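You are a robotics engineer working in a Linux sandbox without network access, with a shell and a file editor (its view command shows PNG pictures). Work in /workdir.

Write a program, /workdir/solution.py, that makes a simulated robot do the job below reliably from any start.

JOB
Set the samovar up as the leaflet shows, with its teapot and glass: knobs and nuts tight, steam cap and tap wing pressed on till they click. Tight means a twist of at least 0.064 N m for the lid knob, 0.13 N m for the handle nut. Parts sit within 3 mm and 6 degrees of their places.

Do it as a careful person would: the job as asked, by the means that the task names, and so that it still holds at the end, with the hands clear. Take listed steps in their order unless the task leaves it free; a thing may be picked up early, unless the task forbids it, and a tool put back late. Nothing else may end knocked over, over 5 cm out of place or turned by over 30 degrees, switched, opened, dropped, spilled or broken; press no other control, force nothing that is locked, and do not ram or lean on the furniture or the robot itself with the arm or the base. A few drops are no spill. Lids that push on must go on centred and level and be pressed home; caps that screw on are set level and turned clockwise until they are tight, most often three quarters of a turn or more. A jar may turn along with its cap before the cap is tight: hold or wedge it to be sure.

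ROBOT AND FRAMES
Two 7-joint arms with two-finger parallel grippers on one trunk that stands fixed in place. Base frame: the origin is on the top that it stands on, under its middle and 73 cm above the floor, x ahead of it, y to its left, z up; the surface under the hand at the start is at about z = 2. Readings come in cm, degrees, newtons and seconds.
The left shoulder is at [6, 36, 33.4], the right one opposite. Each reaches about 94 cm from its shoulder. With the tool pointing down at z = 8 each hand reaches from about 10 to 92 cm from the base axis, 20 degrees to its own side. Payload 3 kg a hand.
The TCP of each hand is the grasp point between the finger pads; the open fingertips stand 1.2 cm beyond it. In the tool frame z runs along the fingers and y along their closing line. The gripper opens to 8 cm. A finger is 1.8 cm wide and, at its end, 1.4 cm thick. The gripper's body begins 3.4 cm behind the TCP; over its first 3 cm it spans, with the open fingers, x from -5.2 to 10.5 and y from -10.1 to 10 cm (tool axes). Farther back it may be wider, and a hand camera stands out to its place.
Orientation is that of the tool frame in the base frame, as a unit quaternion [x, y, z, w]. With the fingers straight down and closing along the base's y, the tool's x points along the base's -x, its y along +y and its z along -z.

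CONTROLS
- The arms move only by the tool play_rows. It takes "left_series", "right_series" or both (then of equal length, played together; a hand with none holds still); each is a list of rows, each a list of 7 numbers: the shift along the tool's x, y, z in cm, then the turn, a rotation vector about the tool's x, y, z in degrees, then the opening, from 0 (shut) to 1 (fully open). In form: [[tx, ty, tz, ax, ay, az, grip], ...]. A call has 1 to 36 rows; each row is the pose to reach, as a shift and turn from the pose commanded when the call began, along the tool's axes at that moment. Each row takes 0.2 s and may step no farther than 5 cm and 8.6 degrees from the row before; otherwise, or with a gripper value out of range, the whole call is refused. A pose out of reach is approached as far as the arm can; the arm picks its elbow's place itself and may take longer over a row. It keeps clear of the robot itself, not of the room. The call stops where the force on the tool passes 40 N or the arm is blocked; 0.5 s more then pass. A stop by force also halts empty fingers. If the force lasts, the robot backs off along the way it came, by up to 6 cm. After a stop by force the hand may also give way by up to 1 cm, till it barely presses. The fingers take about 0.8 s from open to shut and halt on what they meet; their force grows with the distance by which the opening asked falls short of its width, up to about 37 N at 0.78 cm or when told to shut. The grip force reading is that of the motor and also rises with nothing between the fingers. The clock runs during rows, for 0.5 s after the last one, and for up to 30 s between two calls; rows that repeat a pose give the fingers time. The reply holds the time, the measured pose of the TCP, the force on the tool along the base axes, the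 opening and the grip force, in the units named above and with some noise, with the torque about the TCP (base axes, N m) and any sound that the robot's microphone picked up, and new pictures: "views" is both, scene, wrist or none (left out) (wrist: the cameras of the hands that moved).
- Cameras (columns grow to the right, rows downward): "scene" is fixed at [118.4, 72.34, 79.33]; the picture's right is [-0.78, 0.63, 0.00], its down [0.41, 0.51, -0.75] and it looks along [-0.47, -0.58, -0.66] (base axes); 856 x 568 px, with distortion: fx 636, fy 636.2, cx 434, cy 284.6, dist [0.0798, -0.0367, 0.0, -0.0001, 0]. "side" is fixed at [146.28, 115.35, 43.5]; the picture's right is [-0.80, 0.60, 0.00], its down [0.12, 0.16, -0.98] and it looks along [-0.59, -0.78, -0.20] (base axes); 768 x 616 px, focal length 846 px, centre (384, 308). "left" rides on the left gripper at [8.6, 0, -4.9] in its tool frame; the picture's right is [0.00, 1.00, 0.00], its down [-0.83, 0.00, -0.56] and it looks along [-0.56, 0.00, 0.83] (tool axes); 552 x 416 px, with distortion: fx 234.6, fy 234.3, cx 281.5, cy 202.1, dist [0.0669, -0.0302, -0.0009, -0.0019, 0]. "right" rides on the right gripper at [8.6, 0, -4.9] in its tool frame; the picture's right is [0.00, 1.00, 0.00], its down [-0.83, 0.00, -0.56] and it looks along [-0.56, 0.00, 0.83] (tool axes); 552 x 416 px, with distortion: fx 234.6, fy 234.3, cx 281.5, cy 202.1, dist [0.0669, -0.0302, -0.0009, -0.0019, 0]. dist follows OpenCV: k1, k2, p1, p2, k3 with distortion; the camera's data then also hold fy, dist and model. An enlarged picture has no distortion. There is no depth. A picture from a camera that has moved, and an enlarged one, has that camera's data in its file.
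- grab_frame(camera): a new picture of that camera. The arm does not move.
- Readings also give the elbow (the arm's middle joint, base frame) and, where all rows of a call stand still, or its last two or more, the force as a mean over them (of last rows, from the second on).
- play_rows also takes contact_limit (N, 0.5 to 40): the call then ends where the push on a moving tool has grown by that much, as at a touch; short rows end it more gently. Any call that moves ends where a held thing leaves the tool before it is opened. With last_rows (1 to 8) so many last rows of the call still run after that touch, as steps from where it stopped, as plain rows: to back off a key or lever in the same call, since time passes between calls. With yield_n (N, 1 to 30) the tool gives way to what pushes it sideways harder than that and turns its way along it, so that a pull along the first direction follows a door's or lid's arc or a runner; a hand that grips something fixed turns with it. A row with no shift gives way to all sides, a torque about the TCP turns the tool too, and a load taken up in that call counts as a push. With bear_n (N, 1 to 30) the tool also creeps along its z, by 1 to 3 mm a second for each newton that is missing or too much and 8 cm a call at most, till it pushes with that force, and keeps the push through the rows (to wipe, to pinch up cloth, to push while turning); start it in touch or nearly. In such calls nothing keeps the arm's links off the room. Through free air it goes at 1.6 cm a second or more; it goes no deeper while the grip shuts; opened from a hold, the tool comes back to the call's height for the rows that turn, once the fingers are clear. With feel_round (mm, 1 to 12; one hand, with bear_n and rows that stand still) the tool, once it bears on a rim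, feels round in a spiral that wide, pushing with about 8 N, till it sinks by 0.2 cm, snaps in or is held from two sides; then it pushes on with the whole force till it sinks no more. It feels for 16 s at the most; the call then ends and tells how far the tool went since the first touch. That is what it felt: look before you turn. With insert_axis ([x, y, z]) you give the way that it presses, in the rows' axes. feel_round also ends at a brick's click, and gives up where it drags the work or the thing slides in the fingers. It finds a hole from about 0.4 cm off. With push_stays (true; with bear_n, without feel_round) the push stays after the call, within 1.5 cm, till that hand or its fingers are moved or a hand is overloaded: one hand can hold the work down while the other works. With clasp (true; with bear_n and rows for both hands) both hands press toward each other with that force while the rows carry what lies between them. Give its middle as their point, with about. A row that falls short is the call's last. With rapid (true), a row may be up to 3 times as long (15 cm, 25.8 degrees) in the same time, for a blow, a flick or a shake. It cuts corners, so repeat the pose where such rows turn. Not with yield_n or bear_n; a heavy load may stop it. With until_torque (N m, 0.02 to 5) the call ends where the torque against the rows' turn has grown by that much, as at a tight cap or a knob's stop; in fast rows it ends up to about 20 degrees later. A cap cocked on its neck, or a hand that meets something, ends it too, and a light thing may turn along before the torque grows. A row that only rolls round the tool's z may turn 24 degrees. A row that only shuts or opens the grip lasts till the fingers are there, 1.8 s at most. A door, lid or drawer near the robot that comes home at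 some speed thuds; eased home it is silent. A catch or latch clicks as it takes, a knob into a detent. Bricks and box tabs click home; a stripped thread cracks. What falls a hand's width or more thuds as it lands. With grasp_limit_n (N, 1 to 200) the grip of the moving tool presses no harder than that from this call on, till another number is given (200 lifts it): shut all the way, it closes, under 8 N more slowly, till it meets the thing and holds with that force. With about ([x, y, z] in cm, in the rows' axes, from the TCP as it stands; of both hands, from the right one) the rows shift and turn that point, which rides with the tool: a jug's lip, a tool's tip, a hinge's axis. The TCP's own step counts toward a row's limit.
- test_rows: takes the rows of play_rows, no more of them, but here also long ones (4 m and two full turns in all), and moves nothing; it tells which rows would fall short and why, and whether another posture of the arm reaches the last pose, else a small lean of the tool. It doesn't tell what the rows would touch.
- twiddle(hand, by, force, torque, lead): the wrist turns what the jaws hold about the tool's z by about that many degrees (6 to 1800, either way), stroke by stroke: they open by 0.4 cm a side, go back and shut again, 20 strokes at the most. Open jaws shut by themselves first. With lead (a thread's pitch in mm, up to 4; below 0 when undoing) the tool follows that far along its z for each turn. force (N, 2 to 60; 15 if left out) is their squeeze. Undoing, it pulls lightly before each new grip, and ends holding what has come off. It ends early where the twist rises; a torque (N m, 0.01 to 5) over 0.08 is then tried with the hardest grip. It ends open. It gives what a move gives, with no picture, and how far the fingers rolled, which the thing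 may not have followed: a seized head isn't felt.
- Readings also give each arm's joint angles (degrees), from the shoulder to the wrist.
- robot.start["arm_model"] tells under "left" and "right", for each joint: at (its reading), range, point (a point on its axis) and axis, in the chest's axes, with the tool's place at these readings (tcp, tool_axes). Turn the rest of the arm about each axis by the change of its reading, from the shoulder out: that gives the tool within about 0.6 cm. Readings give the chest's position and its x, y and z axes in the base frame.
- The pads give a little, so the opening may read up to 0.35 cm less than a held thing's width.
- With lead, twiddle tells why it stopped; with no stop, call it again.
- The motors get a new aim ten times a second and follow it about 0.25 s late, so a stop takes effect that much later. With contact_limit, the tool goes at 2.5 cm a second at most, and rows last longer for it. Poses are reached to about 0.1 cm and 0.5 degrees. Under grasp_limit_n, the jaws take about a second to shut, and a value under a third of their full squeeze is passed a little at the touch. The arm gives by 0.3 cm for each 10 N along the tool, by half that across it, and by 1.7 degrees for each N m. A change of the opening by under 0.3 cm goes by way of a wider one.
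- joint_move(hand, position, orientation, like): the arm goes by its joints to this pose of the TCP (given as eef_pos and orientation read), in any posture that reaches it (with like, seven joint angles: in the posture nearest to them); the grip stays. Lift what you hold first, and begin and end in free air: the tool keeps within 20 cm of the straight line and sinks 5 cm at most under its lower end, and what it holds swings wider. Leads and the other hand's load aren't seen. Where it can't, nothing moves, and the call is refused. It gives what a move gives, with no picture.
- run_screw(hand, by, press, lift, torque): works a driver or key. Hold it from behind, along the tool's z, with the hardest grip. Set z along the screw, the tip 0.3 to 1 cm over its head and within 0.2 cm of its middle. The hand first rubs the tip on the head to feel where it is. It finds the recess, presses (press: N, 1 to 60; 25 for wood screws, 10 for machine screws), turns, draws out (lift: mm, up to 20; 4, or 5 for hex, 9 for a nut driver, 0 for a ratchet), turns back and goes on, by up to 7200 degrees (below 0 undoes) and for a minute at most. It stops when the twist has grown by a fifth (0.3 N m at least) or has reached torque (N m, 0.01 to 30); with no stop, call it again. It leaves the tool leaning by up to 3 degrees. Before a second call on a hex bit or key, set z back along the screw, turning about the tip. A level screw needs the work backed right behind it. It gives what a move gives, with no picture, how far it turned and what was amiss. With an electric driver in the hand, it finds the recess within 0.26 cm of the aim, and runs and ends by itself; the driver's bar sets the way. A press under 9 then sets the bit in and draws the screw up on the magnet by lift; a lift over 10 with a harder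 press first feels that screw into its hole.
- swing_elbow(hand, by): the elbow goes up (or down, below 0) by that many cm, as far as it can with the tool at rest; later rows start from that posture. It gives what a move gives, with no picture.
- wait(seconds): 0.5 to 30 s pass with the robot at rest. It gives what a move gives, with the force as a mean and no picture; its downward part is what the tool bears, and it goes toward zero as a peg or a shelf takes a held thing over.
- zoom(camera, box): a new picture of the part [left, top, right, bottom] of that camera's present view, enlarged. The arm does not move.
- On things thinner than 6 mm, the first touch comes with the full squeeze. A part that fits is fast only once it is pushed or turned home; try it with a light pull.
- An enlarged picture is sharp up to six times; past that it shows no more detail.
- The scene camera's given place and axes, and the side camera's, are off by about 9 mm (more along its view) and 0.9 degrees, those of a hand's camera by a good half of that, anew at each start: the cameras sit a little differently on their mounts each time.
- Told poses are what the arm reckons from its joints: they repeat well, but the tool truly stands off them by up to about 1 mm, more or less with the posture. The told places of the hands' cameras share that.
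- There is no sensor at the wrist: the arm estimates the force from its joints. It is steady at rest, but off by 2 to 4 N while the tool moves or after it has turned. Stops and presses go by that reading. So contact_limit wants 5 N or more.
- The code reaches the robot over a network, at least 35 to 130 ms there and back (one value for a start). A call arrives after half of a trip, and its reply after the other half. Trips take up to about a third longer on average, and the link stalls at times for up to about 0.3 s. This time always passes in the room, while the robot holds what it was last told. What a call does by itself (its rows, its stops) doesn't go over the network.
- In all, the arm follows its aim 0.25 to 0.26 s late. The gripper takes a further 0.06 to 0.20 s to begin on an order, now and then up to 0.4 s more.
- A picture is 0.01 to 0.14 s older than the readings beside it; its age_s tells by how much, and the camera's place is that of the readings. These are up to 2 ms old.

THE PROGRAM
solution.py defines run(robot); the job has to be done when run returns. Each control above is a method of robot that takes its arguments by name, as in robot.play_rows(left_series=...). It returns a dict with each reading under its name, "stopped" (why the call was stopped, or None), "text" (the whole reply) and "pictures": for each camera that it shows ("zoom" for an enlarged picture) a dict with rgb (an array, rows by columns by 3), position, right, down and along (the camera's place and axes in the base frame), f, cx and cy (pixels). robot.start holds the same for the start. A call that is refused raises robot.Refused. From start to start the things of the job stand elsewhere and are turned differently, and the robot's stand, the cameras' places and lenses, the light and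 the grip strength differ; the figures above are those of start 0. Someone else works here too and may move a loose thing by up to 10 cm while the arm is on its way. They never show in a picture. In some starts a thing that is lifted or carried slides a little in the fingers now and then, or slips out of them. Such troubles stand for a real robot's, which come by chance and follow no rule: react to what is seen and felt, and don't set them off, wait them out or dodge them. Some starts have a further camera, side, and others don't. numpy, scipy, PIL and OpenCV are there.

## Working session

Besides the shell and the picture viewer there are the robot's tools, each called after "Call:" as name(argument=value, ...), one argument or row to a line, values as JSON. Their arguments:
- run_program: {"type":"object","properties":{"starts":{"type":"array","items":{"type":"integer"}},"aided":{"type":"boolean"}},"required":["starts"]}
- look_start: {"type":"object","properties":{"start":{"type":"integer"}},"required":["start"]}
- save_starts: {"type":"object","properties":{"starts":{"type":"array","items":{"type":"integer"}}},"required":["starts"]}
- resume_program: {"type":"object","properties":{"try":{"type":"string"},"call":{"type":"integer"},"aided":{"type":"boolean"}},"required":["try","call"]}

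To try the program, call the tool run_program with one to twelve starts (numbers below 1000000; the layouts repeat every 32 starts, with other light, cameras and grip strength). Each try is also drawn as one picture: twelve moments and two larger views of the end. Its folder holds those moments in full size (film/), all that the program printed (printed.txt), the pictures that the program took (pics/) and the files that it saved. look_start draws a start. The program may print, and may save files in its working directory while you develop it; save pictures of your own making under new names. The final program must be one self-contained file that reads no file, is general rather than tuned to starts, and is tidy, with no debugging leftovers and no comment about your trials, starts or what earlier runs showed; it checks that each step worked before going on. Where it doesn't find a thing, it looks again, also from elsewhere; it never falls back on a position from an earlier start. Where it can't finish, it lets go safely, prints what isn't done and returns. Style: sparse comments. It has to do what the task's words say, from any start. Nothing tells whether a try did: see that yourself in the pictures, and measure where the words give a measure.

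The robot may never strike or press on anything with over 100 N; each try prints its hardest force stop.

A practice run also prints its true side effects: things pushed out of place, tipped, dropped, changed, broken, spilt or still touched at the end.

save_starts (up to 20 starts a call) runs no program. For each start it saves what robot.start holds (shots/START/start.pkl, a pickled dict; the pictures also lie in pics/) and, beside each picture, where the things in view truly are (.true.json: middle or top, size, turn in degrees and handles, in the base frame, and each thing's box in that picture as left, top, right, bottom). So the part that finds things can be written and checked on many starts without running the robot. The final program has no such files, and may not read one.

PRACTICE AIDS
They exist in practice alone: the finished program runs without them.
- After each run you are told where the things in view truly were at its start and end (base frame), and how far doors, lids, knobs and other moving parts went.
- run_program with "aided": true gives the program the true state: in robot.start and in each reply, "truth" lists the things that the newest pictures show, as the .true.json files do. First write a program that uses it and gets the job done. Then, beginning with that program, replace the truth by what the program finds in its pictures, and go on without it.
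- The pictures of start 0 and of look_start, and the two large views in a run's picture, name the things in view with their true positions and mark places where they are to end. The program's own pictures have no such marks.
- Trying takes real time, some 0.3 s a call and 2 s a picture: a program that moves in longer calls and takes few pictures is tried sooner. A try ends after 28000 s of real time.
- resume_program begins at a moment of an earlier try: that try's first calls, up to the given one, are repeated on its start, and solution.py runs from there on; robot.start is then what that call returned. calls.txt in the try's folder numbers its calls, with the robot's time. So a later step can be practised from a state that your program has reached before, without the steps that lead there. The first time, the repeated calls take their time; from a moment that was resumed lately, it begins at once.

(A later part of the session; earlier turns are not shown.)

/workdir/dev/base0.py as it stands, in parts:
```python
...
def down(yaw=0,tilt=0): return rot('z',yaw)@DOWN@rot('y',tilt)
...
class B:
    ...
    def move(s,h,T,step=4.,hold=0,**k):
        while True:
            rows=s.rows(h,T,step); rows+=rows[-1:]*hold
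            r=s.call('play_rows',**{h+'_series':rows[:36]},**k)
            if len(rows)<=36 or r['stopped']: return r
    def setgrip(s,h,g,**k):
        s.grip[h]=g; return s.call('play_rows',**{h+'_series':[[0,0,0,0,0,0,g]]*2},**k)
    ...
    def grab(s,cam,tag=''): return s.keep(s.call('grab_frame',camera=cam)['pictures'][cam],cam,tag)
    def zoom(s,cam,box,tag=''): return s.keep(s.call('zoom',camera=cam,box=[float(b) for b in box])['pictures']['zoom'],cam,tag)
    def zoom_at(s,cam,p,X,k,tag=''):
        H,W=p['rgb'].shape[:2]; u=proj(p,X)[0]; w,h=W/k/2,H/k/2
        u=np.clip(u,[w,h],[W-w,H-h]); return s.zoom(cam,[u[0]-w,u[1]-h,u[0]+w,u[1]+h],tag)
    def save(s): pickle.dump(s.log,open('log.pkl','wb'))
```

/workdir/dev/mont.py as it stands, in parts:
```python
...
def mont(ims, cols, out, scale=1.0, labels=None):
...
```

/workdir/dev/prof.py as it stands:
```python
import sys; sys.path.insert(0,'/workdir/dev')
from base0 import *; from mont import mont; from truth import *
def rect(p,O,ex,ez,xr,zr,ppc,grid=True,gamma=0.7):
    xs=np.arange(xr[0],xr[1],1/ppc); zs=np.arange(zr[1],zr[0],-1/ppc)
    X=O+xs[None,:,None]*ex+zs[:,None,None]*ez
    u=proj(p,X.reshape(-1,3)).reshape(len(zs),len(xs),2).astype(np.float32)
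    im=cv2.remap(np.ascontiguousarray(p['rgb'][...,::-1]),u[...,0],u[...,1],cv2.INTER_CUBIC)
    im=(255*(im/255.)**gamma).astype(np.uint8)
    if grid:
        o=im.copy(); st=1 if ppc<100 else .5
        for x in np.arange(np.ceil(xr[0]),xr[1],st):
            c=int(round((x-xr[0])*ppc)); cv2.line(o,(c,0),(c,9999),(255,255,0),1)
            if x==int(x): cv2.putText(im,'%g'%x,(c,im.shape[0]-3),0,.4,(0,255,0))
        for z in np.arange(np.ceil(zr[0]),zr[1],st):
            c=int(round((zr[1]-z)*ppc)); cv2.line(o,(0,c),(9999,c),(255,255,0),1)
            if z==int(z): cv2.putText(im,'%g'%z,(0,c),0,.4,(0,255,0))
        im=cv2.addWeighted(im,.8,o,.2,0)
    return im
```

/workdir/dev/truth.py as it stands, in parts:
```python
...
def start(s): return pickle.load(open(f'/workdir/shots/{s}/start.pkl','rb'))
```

View /workdir/v/a.png

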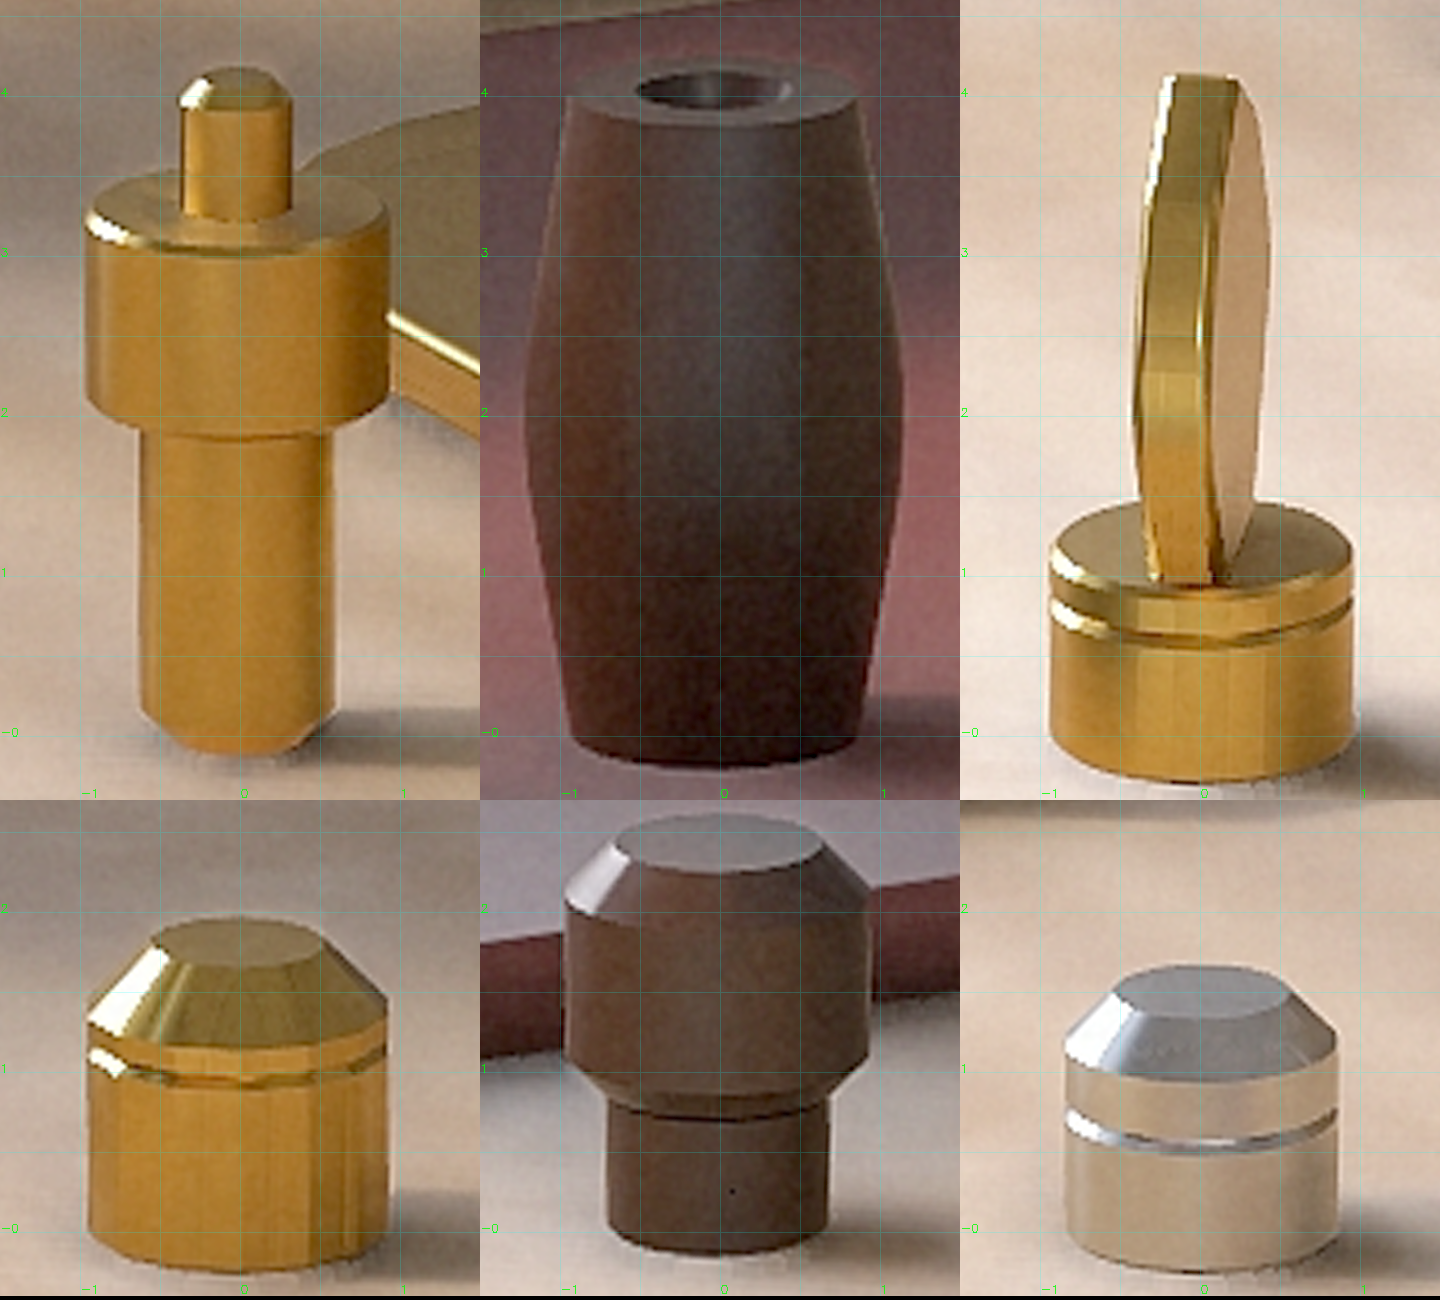

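View /workdir/v/b.png

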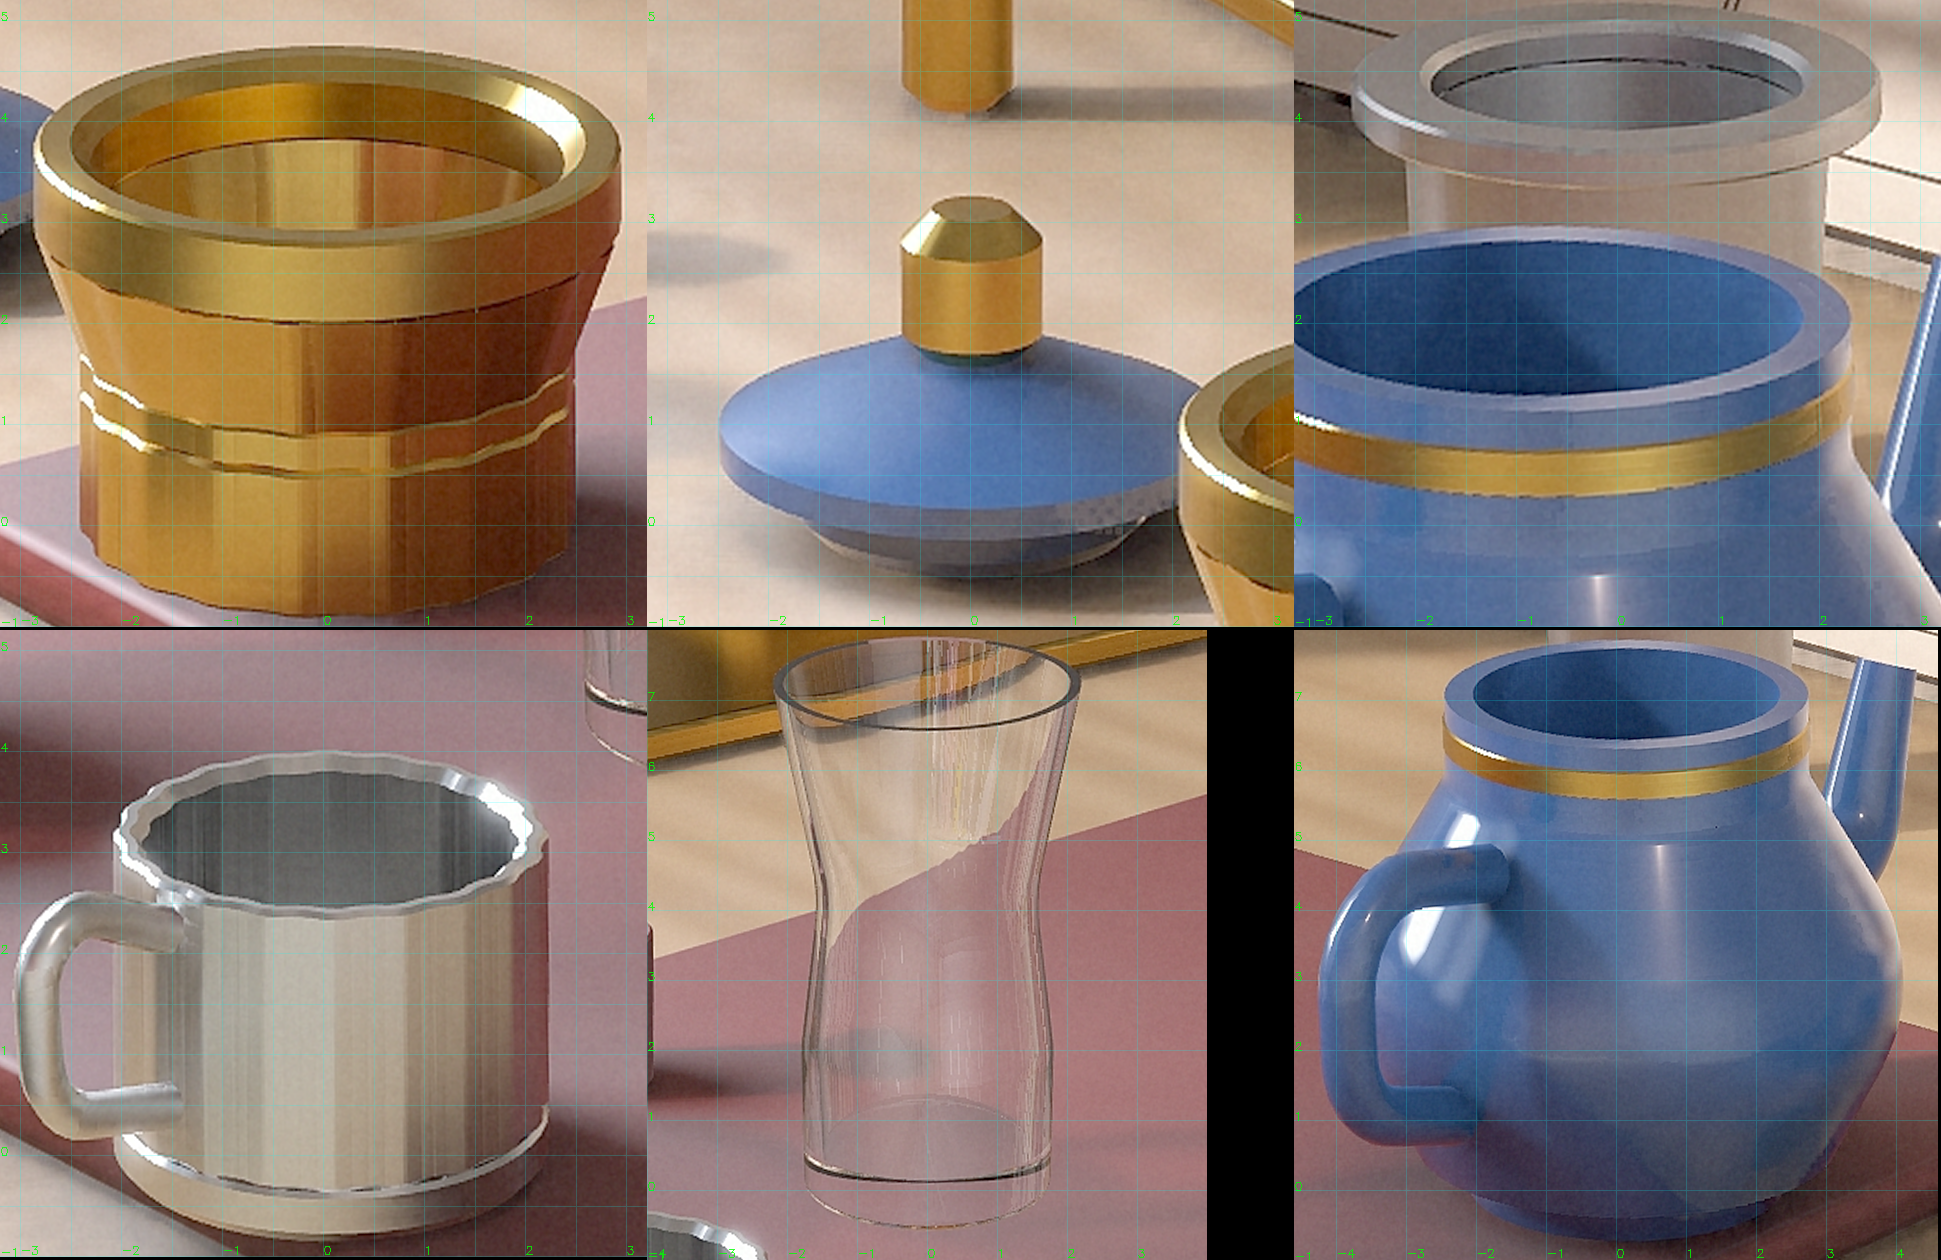

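```bash
cd /workdir; mkdir -p src
cat > src/a_head.py <<'E'
"""Assembles the samovar, its teapot and its glass in the order of the leaflet. Units: cm, degrees, newtons."""
import itertools

import cv2
import numpy as np
from scipy.spatial import cKDTree
from scipy.spatial.transform import Rotation

HANDS = ("right", "left")
UP = np.array([0.0, 0.0, 1.0])
DOWN = np.diag([-1.0, 1.0, -1.0])


# ---------------------------------------------------------------- geometry

def unit(v):
    v = np.asarray(v, float)
    return v / np.maximum(np.linalg.norm(v, axis=-1, keepdims=True), 1e-9)


def dot(a, b):
    return (a * b).sum(-1)


def norm(v):
    return np.linalg.norm(v, axis=-1)


def wrap(degrees):
    return (degrees + 180) % 360 - 180


def rot(axis, degrees):
    axis = np.eye(3)["xyz".index(axis)] if isinstance(axis, str) else unit(axis)
    return Rotation.from_rotvec(np.multiply.outer(np.radians(degrees), axis)).as_matrix()


def rotvec(R):
    return np.degrees(Rotation.from_matrix(R).as_rotvec())


def pose(R=None, p=(0, 0, 0)):
    R = np.eye(3) if R is None else R
    T = np.zeros(np.broadcast_shapes(R.shape[:-2], np.shape(p)[:-1]) + (4, 4))
    T[..., :3, :3], T[..., :3, 3], T[..., 3, 3] = R, p, 1
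    return T


def shifted(T, d):
    return pose(T[..., :3, :3], T[..., :3, 3] + d)


def inv(T):
    return np.linalg.inv(T)


def apply(T, P):
    return np.asarray(P, float) @ T[:3, :3].T + T[:3, 3]


def angle(a, b):
    return np.degrees(np.arccos(np.clip(dot(unit(a), unit(b)), -1, 1)))


def heading(v):
    return np.degrees(np.arctan2(v[1], v[0]))


def level(degrees):
    a = np.radians(degrees)
    return np.stack([np.cos(a), np.sin(a), np.zeros_like(a)], -1)


def align(a, b):
    """The least rotation that takes direction a to direction b."""
    axis = np.cross(a, b)
    return rot(axis if norm(axis) > 1e-9 else np.cross(a, [0.6, 0.8, 0.01]), angle(a, b))


def along_line(points, step):
    """Evenly spread points on a polyline, with its direction at each."""
    points = np.asarray(points, float)
    legs = np.diff(points, axis=0)
    ends = np.cumsum(norm(legs))
    count = max(1, round(ends[-1] / step))
    s = (np.arange(count) + 0.5) * ends[-1] / count
    i = np.searchsorted(ends, s)
    return points[i + 1] - unit(legs)[i] * (ends[i] - s)[:, None], unit(legs)[i]


def grid(*axes):
    return np.stack(np.meshgrid(*axes, indexing="ij"), -1).reshape(-1, len(axes)).astype(float)
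E
cat > src/d_kin.py <<'E'
# ---------------------------------------------------------------- arm kinematics

class Chain:
    """One arm's kinematics. The left arm's readings are those of the right arm's mirror image."""
    UPPER, FORE, CRANK, WRIST, TOOL = 31.6, 38.4, 8.25, 8.8, 20.7

    def __init__(self, hand, start):
        model = start["arm_model"][hand]
        self.limits = np.array(model["range"], float)
        self.shoulder = np.array(start["chest position"]) + model["point"][0]
        self.sign = np.array([1.0] * 7 if hand == "right" else [-1, 1, -1, 1, -1, 1, -1])

    def frames(self, q):
        q = np.asarray(q, float) * self.sign
        R3 = rot("z", q[..., 0]) @ rot("y", q[..., 1]) @ rot("z", q[..., 2])
        R4 = R3 @ rot("y", q[..., 3])
        R6 = R4 @ rot("z", q[..., 4]) @ rot("y", q[..., 5])
        elbow = self.shoulder + R3 @ [self.CRANK, 0, self.UPPER]
        wrist = elbow + R4 @ [-self.CRANK, 0, self.FORE]
        tool = pose(R6 @ rot("z", q[..., 6]), wrist + R6 @ [-self.WRIST, 0, self.TOOL])
        return R3, elbow, R4, wrist, R6, tool

    def tool(self, q):
        return self.frames(q)[-1]

    def spheres(self, q):
        R3, elbow, R4, wrist, R6, _ = self.frames(q)
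        side = R6[:, 1]
        centres = [self.shoulder + R3 @ [0, 0, 13], self.shoulder + R3 @ [0, 0, 19], self.shoulder + R3 @ [1.5, 1, 24],
                   elbow + R3 @ [-3, 3, -4], elbow + R3 @ [0, 5, 0], elbow + R3 @ [0, -5, 0],
                   elbow + R4 @ [-5, -2, 5], elbow + R4 @ [-8.25, 0, 11], elbow + R4 @ [-8.25, 0, 17],
                   wrist - 15 * R4[:, 2] + 5 * side, wrist - 8 * R4[:, 2] + 8 * side, wrist + 8 * side, wrist,
                   wrist + R6 @ [-8.8, 0, -4], wrist + R6 @ [-8.8, 0, 2], wrist + R6 @ [-8.8, 0, 6]]
        return np.array(centres), np.array([5.7] * 9 + [4.5, 4.5, 5.2, 5.2, 4.8, 4.8, 4.8])

    def postures(self, T, rolls):
        """Elbow-up joint angles for poses T at each angle of the last joint, and how awkward each is."""
        R6 = T[:, None, :3, :3] @ rot("z", -rolls * self.sign[6])
        tool, pitch = R6[..., 2], R6[..., 1]
        line = T[:, None, :3, 3] - self.TOOL * tool + self.WRIST * R6[..., 0] - self.shoulder
        d, u = norm(line), unit(line)
        a, b = np.hypot(self.UPPER, self.CRANK), np.hypot(self.FORE, self.CRANK)
        at_wrist = np.arccos(np.clip((b * b + d * d - a * a) / (2 * b * d), -1, 1)) + np.arctan(self.CRANK / self.FORE)
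        at_root = np.arccos(np.clip((a * a + d * d - b * b) / (2 * a * d), -1, 1)) + np.arctan(self.CRANK / self.UPPER)
        n = pitch - dot(u, pitch)[..., None] * u
        c = dot(u, pitch) / np.tan(at_wrist) / np.maximum(norm(n), 1e-6)
        m = np.cross(u, unit(n))
        m *= np.where(m[..., 2:] < 0, -1, 1)
        w = np.clip(c, -1, 1)[..., None] * unit(n) + np.sqrt(np.clip(1 - c * c, 0, 1))[..., None] * m
        fore = np.cos(at_wrist)[..., None] * u - np.sin(at_wrist)[..., None] * w
        upper = np.cos(at_root)[..., None] * u + np.sin(at_root)[..., None] * w
        hinge = np.cross(w, u)
        lean = np.where(dot(upper[..., :2], u[..., :2]) < 0, -1, 1)
        swing = np.arctan2(lean * upper[..., 1], lean * upper[..., 0])

        def between(v0, v1, about):
            return np.arctan2(dot(np.cross(v0, v1), about), dot(v0, v1))

        q = np.degrees(np.stack([swing, lean * np.arccos(np.clip(upper[..., 2], -1, 1)),
                                 between(level(np.degrees(swing) + 90), hinge, upper), at_wrist + at_root,
                                 between(hinge, pitch, fore), between(fore, tool, pitch), 0 * d], -1)) * self.sign
        q[..., 6] = rolls
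        room = np.minimum(q - self.limits[:, 0], self.limits[:, 1] - q).min(-1)
        cost = (hinge[..., 2] / 0.5) ** 2 + (q[..., 2] / 120) ** 2 + (q[..., 4] / 90) ** 2 + np.maximum(1 - room / 20, 0)
        return q, np.where((d < a + b - 0.15) & (np.abs(c) <= 1) & (room > 4), cost, np.inf)

    def solve(self, T):
        """The most natural posture for each pose, and its cost (infinite where out of reach)."""
        single = T.ndim == 2
        q, cost = self.postures(T.reshape(-1, 4, 4), np.arange(*self.limits[6], 0.5 if single else 3.0))
        best = (np.arange(len(q)), cost.argmin(1))
        return (q[best][0], cost[best][0]) if single else (q[best], cost[best])
E
cat > dev/build.py <<'E'
import glob
def source(): return '\n\n'.join(open(f).read() for f in sorted(glob.glob('/workdir/src/*.py')))
if __name__=='__main__':
    open('/workdir/dev/sol.py','w').write(source())
E
python3 dev/build.py; python3 - <<'E'
import sys; sys.path.insert(0,'dev')
from sol import *; from truth import start
np.set_printoptions(precision=3,suppress=True,linewidth=150)
for h in HANDS:
  N=[];Es=[];Fs=[]
  for s in range(32):
    d=start(s); c=Chain(h,d); m=d['arm_model'][h]
    T=pose(Rotation.from_quat(d[h+'_orientation']).as_matrix(),d[h+'_eef_pos'])
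    p=d['pictures'][h]; C=pose(np.c_[p['right'],p['down'],p['along']],p['position'])
    n=inv(T)@C; N.append(np.r_[n[:3,3],rotvec(n[:3,:3])])
    c.shoulder=np.array([6,36 if h=='left' else -36,33.4])
    F=c.tool(m['at']); e=inv(T)@F; Es.append(np.r_[e[:3,3],rotvec(e[:3,:3])]); n=inv(F)@C; Fs.append(np.r_[n[:3,3],rotvec(n[:3,:3])])
    if s<4: print(np.array(m['at']),c.solve(T))
  for a in (N,Es,Fs): print(h,np.mean(a,0),np.std(a,0))
E
```

```text
[  8.41   9.23   5.06 103.11  -0.85  67.76  13.74] (array([ 14.339,   9.23 ,  -1.262, 103.032,   0.247,  67.852,  13.   ]), np.float64(0.0001680029286231199))
[  4.47  -4.87   3.09 125.02   0.31  59.87   7.46] (array([  4.275,  -4.908,   3.286, 125.059,   0.325,  59.841,   7.5  ]), np.float64(0.0008591964979325544))
[  3.48 -16.92   4.53 133.95   1.48  62.92   7.16] (array([  9.044, -16.888,  -0.673, 133.98 ,  -0.22 ,  62.908,   8.5  ]), np.float64(8.399493034069363e-05))
[  4.91   2.97   5.1  113.79  -0.31  63.25  10.11] (array([  8.135,   2.983,   1.82 , 113.756,  -0.106,  63.263,  10.   ]), np.float64(0.00024237978162920285))
right [  8.606  -0.001  -4.835 -26.827 -26.796  87.077] [0.06  0.04  0.038 0.068 0.078 0.058]
right [-0.007  0.003 -0.     0.001 -0.003 -0.012] [0.01  0.012 0.009 0.02  0.032 0.032]
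right [  8.613  -0.002  -4.834 -26.824 -26.796  87.089] [0.059 0.04  0.035 0.067 0.065 0.047]
[  5.16 -19.93   3.25 138.59   1.26  61.32   7.6 ] (array([  8.177, -19.944,   0.429, 138.636,   0.167,  61.308,   8.5  ]), np.float64(4.2372428602887644e-05))
[  4.48   3.5    2.79 118.58  -0.25  57.99   7.38] (array([  3.203,   3.517,   4.086, 118.528,  -0.412,  58.092,   7.5  ]), np.float64(0.0012566898595683764))
[ 13.5  -10.2    5.78 132.23   1.21  57.96  18.55] (array([ 19.675, -10.191,  -0.201, 132.266,  -0.042,  57.925,  19.5  ]), np.float64(4.551443424153348e-06))
[-61.85  20.9   23.66  95.84  -9.08  65.12 -35.73] (array([-40.897,  19.404,  -0.548,  95.961,   0.202,  64.636, -41.5  ]), np.float64(6.629616661933533e-05))
left [  8.602  -0.003  -4.876 -26.827 -26.805  87.076] [0.038 0.026 0.027 0.067 0.073 0.065]
left [ 0.001  0.001  0.005  0.004 -0.006 -0.005] [0.011 0.013 0.011 0.021 0.028 0.031]
left [  8.601  -0.004  -4.882 -26.825 -26.799  87.083] [0.037 0.025 0.026 0.063 0.061 0.051]
```

```bash
cd /workdir; cat > solution.py <<'E'
import sys; sys.path.insert(0,'/workdir/dev')
from base0 import *
CAM=np.array([8.6,0,-4.9])
def run(robot):
    b=B(robot)
    def view(h,X,yaw,tilt,off,dist,zs,tag):
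        R=down(yaw,tilt); d=R@np.array([-np.sin(np.radians(34+off)),0,np.cos(np.radians(34+off))])
        T=pose(R,np.array(X)-dist*d-R@CAM); r=b.move(h,T,hold=1)
        if 'short' in r['text']: print(tag,yaw,'short')
        p=b.grab(h,tag+'_full')
        for Y,k,t in zs: b.zoom_at(h,p,Y,k,t)
    def fingers(h):
        for g in (1,.6,.3,0):
            b.setgrip(h,g); b.zoom(h,[10,211,282,416],'fingL'); b.zoom(h,[260,211,532,416],'fingR')
        b.grip[h]=1
    try:
        b.move('left',pose(down(0),[55,48,40]))
        b.move('right',pose(down(0,30),[32,-30,16]))
        fingers('right')
        lid=[58.8,-25.2,4]; body=[53.4,7.5,16]
        b.move('right',pose(down(0),[50,-25,24]))
        for yaw in (-80,0,90,180):
            view('right',lid,yaw,0,0,27,[(lid,3.3,'lid'),([73.2,-17,5],6,'grip')],'lid')
        b.move('right',pose(down(180),[60,-20,34]))
        for yaw in (180,90,0,-50):
            view('right',body,yaw,0,0,24,[(body,1.8,'body'),([63.4,6.4,10],5,'tap'),([66,13,3],5,'ring')],'body')
        view('right',body,0,25,-9,22,[(body,1.7,'bodytop'),([53.4,7.5,7],5,'inside')],'body')
        view('right',body,0,15,-5,22,[(body,1.7,'bodytop'),([53.4,7.5,7],5,'inside')],'body')
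        view('right',[67.2,-39.7,17],0,25,-7,22,[([67.2,-39.7,17],5,'tube')],'tube')
        b.move('right',pose(down(0),[45,-40,36]))
        tp=[62,43,6]; ho=[84.7,41,5]; cr=[83.1,28.4,5]; wi=[87.5,8.8,4]; st=[46.7,30.9,4]
        view('left',tp,0,30,-4,30,[(tp,3.5,'teapot'),(st,6,'strainer')],'teapot')
        view('left',tp,80,-15,0,24,[(tp,3.2,'teapot'),(ho,6,'holder')],'teapot')
        view('left',ho,0,0,-20,20,[(ho,4.5,'holder'),(cr,4,'crown')],'holder')
        view('left',cr,0,0,-25,20,[(cr,5,'crown'),(wi,6,'wing')],'crown')
        view('left',wi,-60,-20,0,24,[(wi,6,'wing'),(cr,4,'crown')],'wing')
        view('left',[58,7,10],-96,-25,5,32,[([58,7,10],2,'body'),([63.4,6.4,10],6,'tap')],'body')
        view('left',[32,30,16],-180,-15,10,38,[([32,40,10],4,'leaf')],'leaf')
        b.move('left',pose(down(-90,0),[60,45,25]))
        b.move('left',pose(down(0,30),[70,55,20]))
        fingers('left')
    finally: b.save()
E
```

```text
(no output)
```

Call:
run_program(
  starts=[0],
)

```text
start 0: the program ran to its end; ended at 76 s after 105 calls; force stops 0; side effects: none; picture: runs/006_start0/film.png
truly, at the start (base frame, cm): samovar body middle [56.9, 7.1, 10.4], turned 84.0 degrees; fire tube middle [67.2, -39.7, 9.5], turned 12.0 degrees; samovar lid middle [58.8, -25.2, 4.2], turned 107.0 degrees; handle grip middle [73.2, -17.0, 4.8], turned 94.0 degrees; handle grip middle [49.9, -11.7, 4.0], turned -42.0 degrees; samovar crown middle [83.1, 28.4, 4.7], turned -75.0 degrees; tap spindle middle [73.9, 5.6, 4.1], turned 99.0 degrees; small teapot middle [61.9, 43.0, 6.3], turned 2.0 degrees; tea strainer middle [46.7, 30.9, 4.2], turned -178.0 degrees; small teapot lid middle [81.2, 16.9, 3.6], turned -163.0 degrees; glass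 holder middle [85.7, 41.0, 4.6], turned 4.0 degrees; waisted tea glass middle [73.9, 35.2, 6.4], turned -166.0 degrees; lid knob middle [83.4, -9.5, 3.2], turned -57.0 degrees; handle nut middle [85.9, -38.5, 2.9], turned 165.0 degrees; lid knob middle [82.4, -28.0, 4.0], turned 68.0 degrees; handle nut middle [78.3, -2.3, 2.9], turned -45.0 degrees
truly, at the end (base frame, cm): samovar body middle [56.9, 7.1, 10.4], turned 84.0 degrees; fire tube middle [67.2, -39.7, 9.5], turned 12.0 degrees; samovar lid middle [58.8, -25.2, 4.2], turned 107.0 degrees; handle grip middle [73.2, -17.0, 4.8], turned 94.0 degrees; handle grip middle [49.9, -11.7, 4.0], turned -42.0 degrees; samovar crown middle [83.1, 28.4, 4.7], turned -75.0 degrees; tap spindle middle [73.9, 5.6, 4.1], turned 99.0 degrees; small teapot middle [61.9, 43.0, 6.3], turned 2.0 degrees; tea strainer middle [46.7, 30.9, 4.2], turned -178.0 degrees; small teapot lid middle [81.2, 16.9, 3.6], turned -163.0 degrees; glass holder middle [85.7, 41.0, 4.6], turned 4.0 degrees; waisted tea glass middle [73.9, 35.2, 6.4], turned -166.0 degrees; lid knob middle [83.4, -9.5, 3.2], turned -57.0 degrees; handle nut middle [85.9, -38.5, 2.9], turned 165.0 degrees; lid knob middle [82.4, -28.0, 4.0], turned 68.0 degrees; handle nut middle [78.3, -2.3, 2.9], turned -45.0 degrees
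holder 0 short
crown 0 short
```

```bash
cd /workdir; python3 - <<'E'
import sys,glob; sys.path.insert(0,'dev')
from prof import *; import sol
np.set_printoptions(precision=3,suppress=True,linewidth=150)
L=pickle.load(open(sorted(glob.glob('runs/*'))[-1]+'/log.pkl','rb'))
print([(i,p['tag']) for i,p in enumerate(L)])
for h in('left','right'):
  N=[]
  for p in L:
    if p['cam']==h:
        C=pose(np.c_[p['right'],p['down'],p['along']],p['position']); n=np.linalg.inv(p['T'+h])@C; N.append(np.r_[n[:3,3],sol.rotvec(n[:3,:3])])
  print(np.mean(N,0),np.std(N,0))
for p in L[:8]: print(p['position'],p['along'],p['Tright'][:3,3],p['gapright'])
g=lambda p:(255*(p['rgb'][...,::-1]/255.)**.7).astype(np.uint8)
S=[i for i,p in enumerate(L) if p['tag'] in('bodytop','inside','tube','crown','strainer','leaf')]+[9,21,22]
mont([g(L[i]) for i in S[:12]],3,'v/a.png',labels=S)
E
```

```text
[(0, 'fingL'), (1, 'fingR'), (2, 'fingL'), (3, 'fingR'), (4, 'fingL'), (5, 'fingR'), (6, 'fingL'), (7, 'fingR'), (8, 'lid_full'), (9, 'lid'), (10, 'grip'), (11, 'lid_full'), (12, 'lid'), (13, 'grip'), (14, 'lid_full'), (15, 'lid'), (16, 'grip'), (17, 'lid_full'), (18, 'lid'), (19, 'grip'), (20, 'body_full'), (21, 'body'), (22, 'tap'), (23, 'ring'), (24, 'body_full'), (25, 'body'), (26, 'tap'), (27, 'ring'), (28, 'body_full'), (29, 'body'), (30, 'tap'), (31, 'ring'), (32, 'body_full'), (33, 'body'), (34, 'tap'), (35, 'ring'), (36, 'body_full'), (37, 'bodytop'), (38, 'inside'), (39, 'body_full'), (40, 'bodytop'), (41, 'inside'), (42, 'tube_full'), (43, 'tube'), (44, 'teapot_full'), (45, 'teapot'), (46, 'strainer'), (47, 'teapot_full'), (48, 'teapot'), (49, 'holder'), (50, 'holder_full'), (51, 'holder'), (52, 'crown'), (53, 'crown_full'), (54, 'crown'), (55, 'wing'), (56, 'wing_full'), (57, 'wing'), (58,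 'crown'), (59, 'body_full'), (60, 'body'), (61, 'tap'), (62, 'leaf_full'), (63, 'leaf'), (64, 'fingL'), (65, 'fingR'), (66, 'fingL'), (67, 'fingR'), (68, 'fingL'), (69, 'fingR'), (70, 'fingL'), (71, 'fingR')]
[  8.599  -0.022  -4.883 -26.846 -26.761  87.01 ] [0.019 0.03  0.018 0.089 0.088 0.048]
[  8.558  -0.002  -4.855 -26.872 -26.776  86.998] [0.046 0.032 0.025 0.107 0.108 0.054]
[ 27.   -30.03  24.5 ] [ 0.076  0.004 -0.997] [ 31.94 -29.99  16.03] 8.0
[ 27.   -30.03  24.5 ] [ 0.076  0.004 -0.997] [ 31.94 -29.99  16.03] 8.0
[ 27.   -30.02  24.49] [ 0.076  0.004 -0.997] [ 31.94 -29.99  16.02] 4.81
[ 27.   -30.02  24.49] [ 0.076  0.004 -0.997] [ 31.94 -29.99  16.02] 4.81
[ 27.   -30.02  24.49] [ 0.076  0.004 -0.997] [ 31.94 -29.99  16.02] 2.39
[ 27.   -30.02  24.49] [ 0.076  0.004 -0.997] [ 31.94 -29.99  16.02] 2.39
[ 27.   -30.02  24.48] [ 0.076  0.004 -0.997] [ 31.94 -29.99  16.01] 0.0
[ 27.   -30.02  24.48] [ 0.076  0.004 -0.997] [ 31.94 -29.99  16.01] 0.0
```

View /workdir/v/a.png

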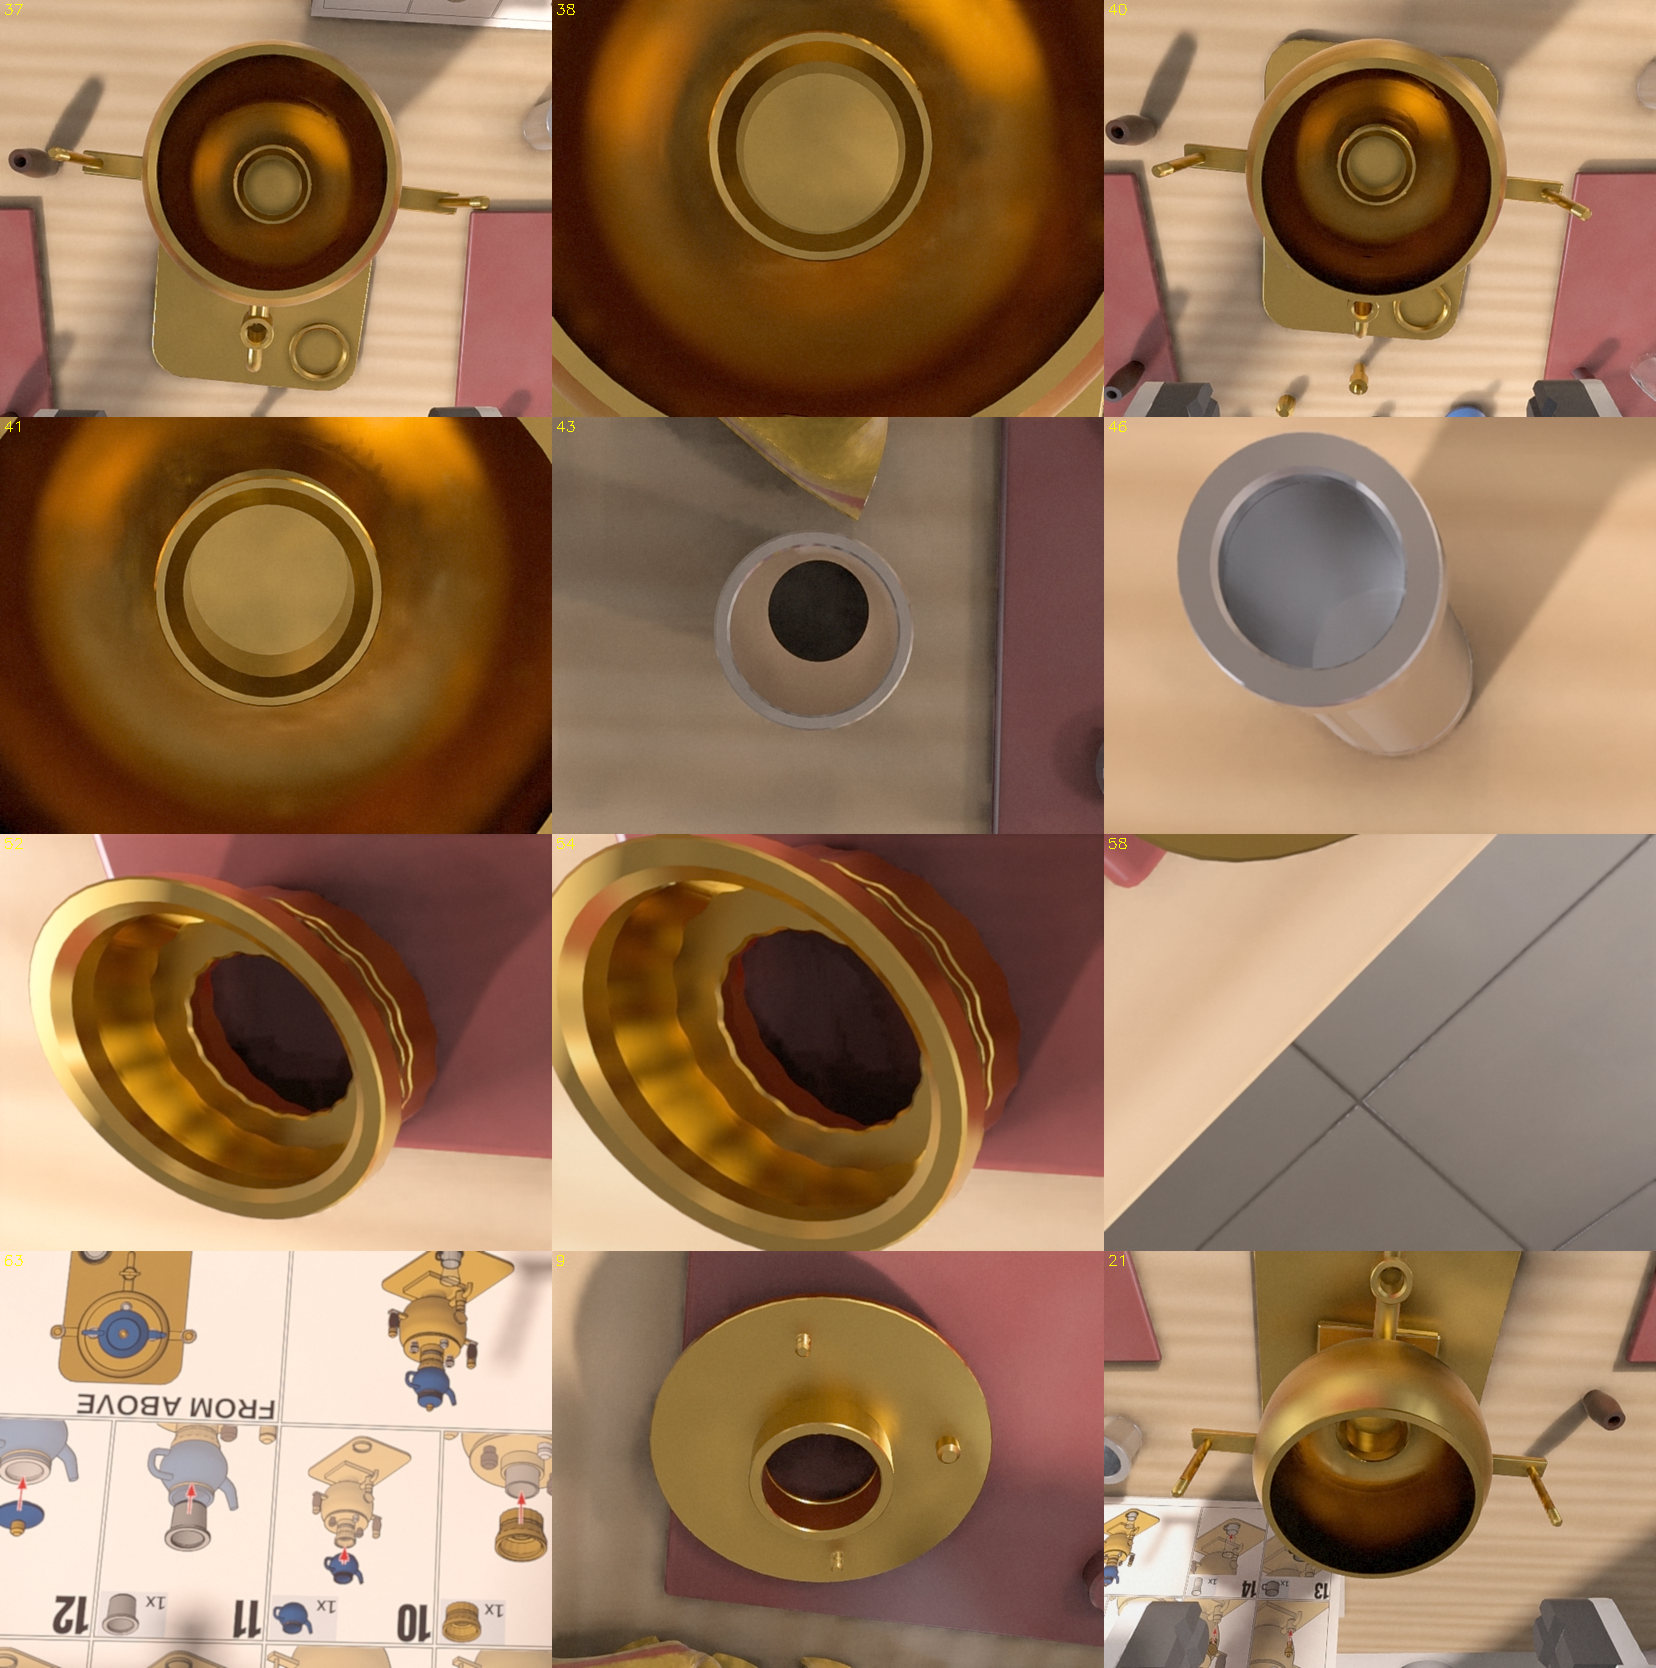

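```bash
cd /workdir; python3 - <<'E'
import sys; sys.path.insert(0,'dev')
from m1 import *
a=view(0,[53.4,7.45,2],(-13,9),(-2,19),48); b=view(2,[58.8,-25.2,2.8],(-6.5,6.5),(-1.5,3.5),81)
cv2.imwrite('v/a.png',np.vstack([a[:,:1050],b[:,:1050]]))
L=pickle.load(open('runs/006_start0/log.pkl','rb'))
g=lambda p:(255*(p['rgb'][...,::-1]/255.)**.7).astype(np.uint8)
S=[22,23,61,45,51,55,0,1,60]
mont([g(L[i]) for i in S[:12]],3,'v/b.png',labels=S)
E
```

```text
(no output)
```

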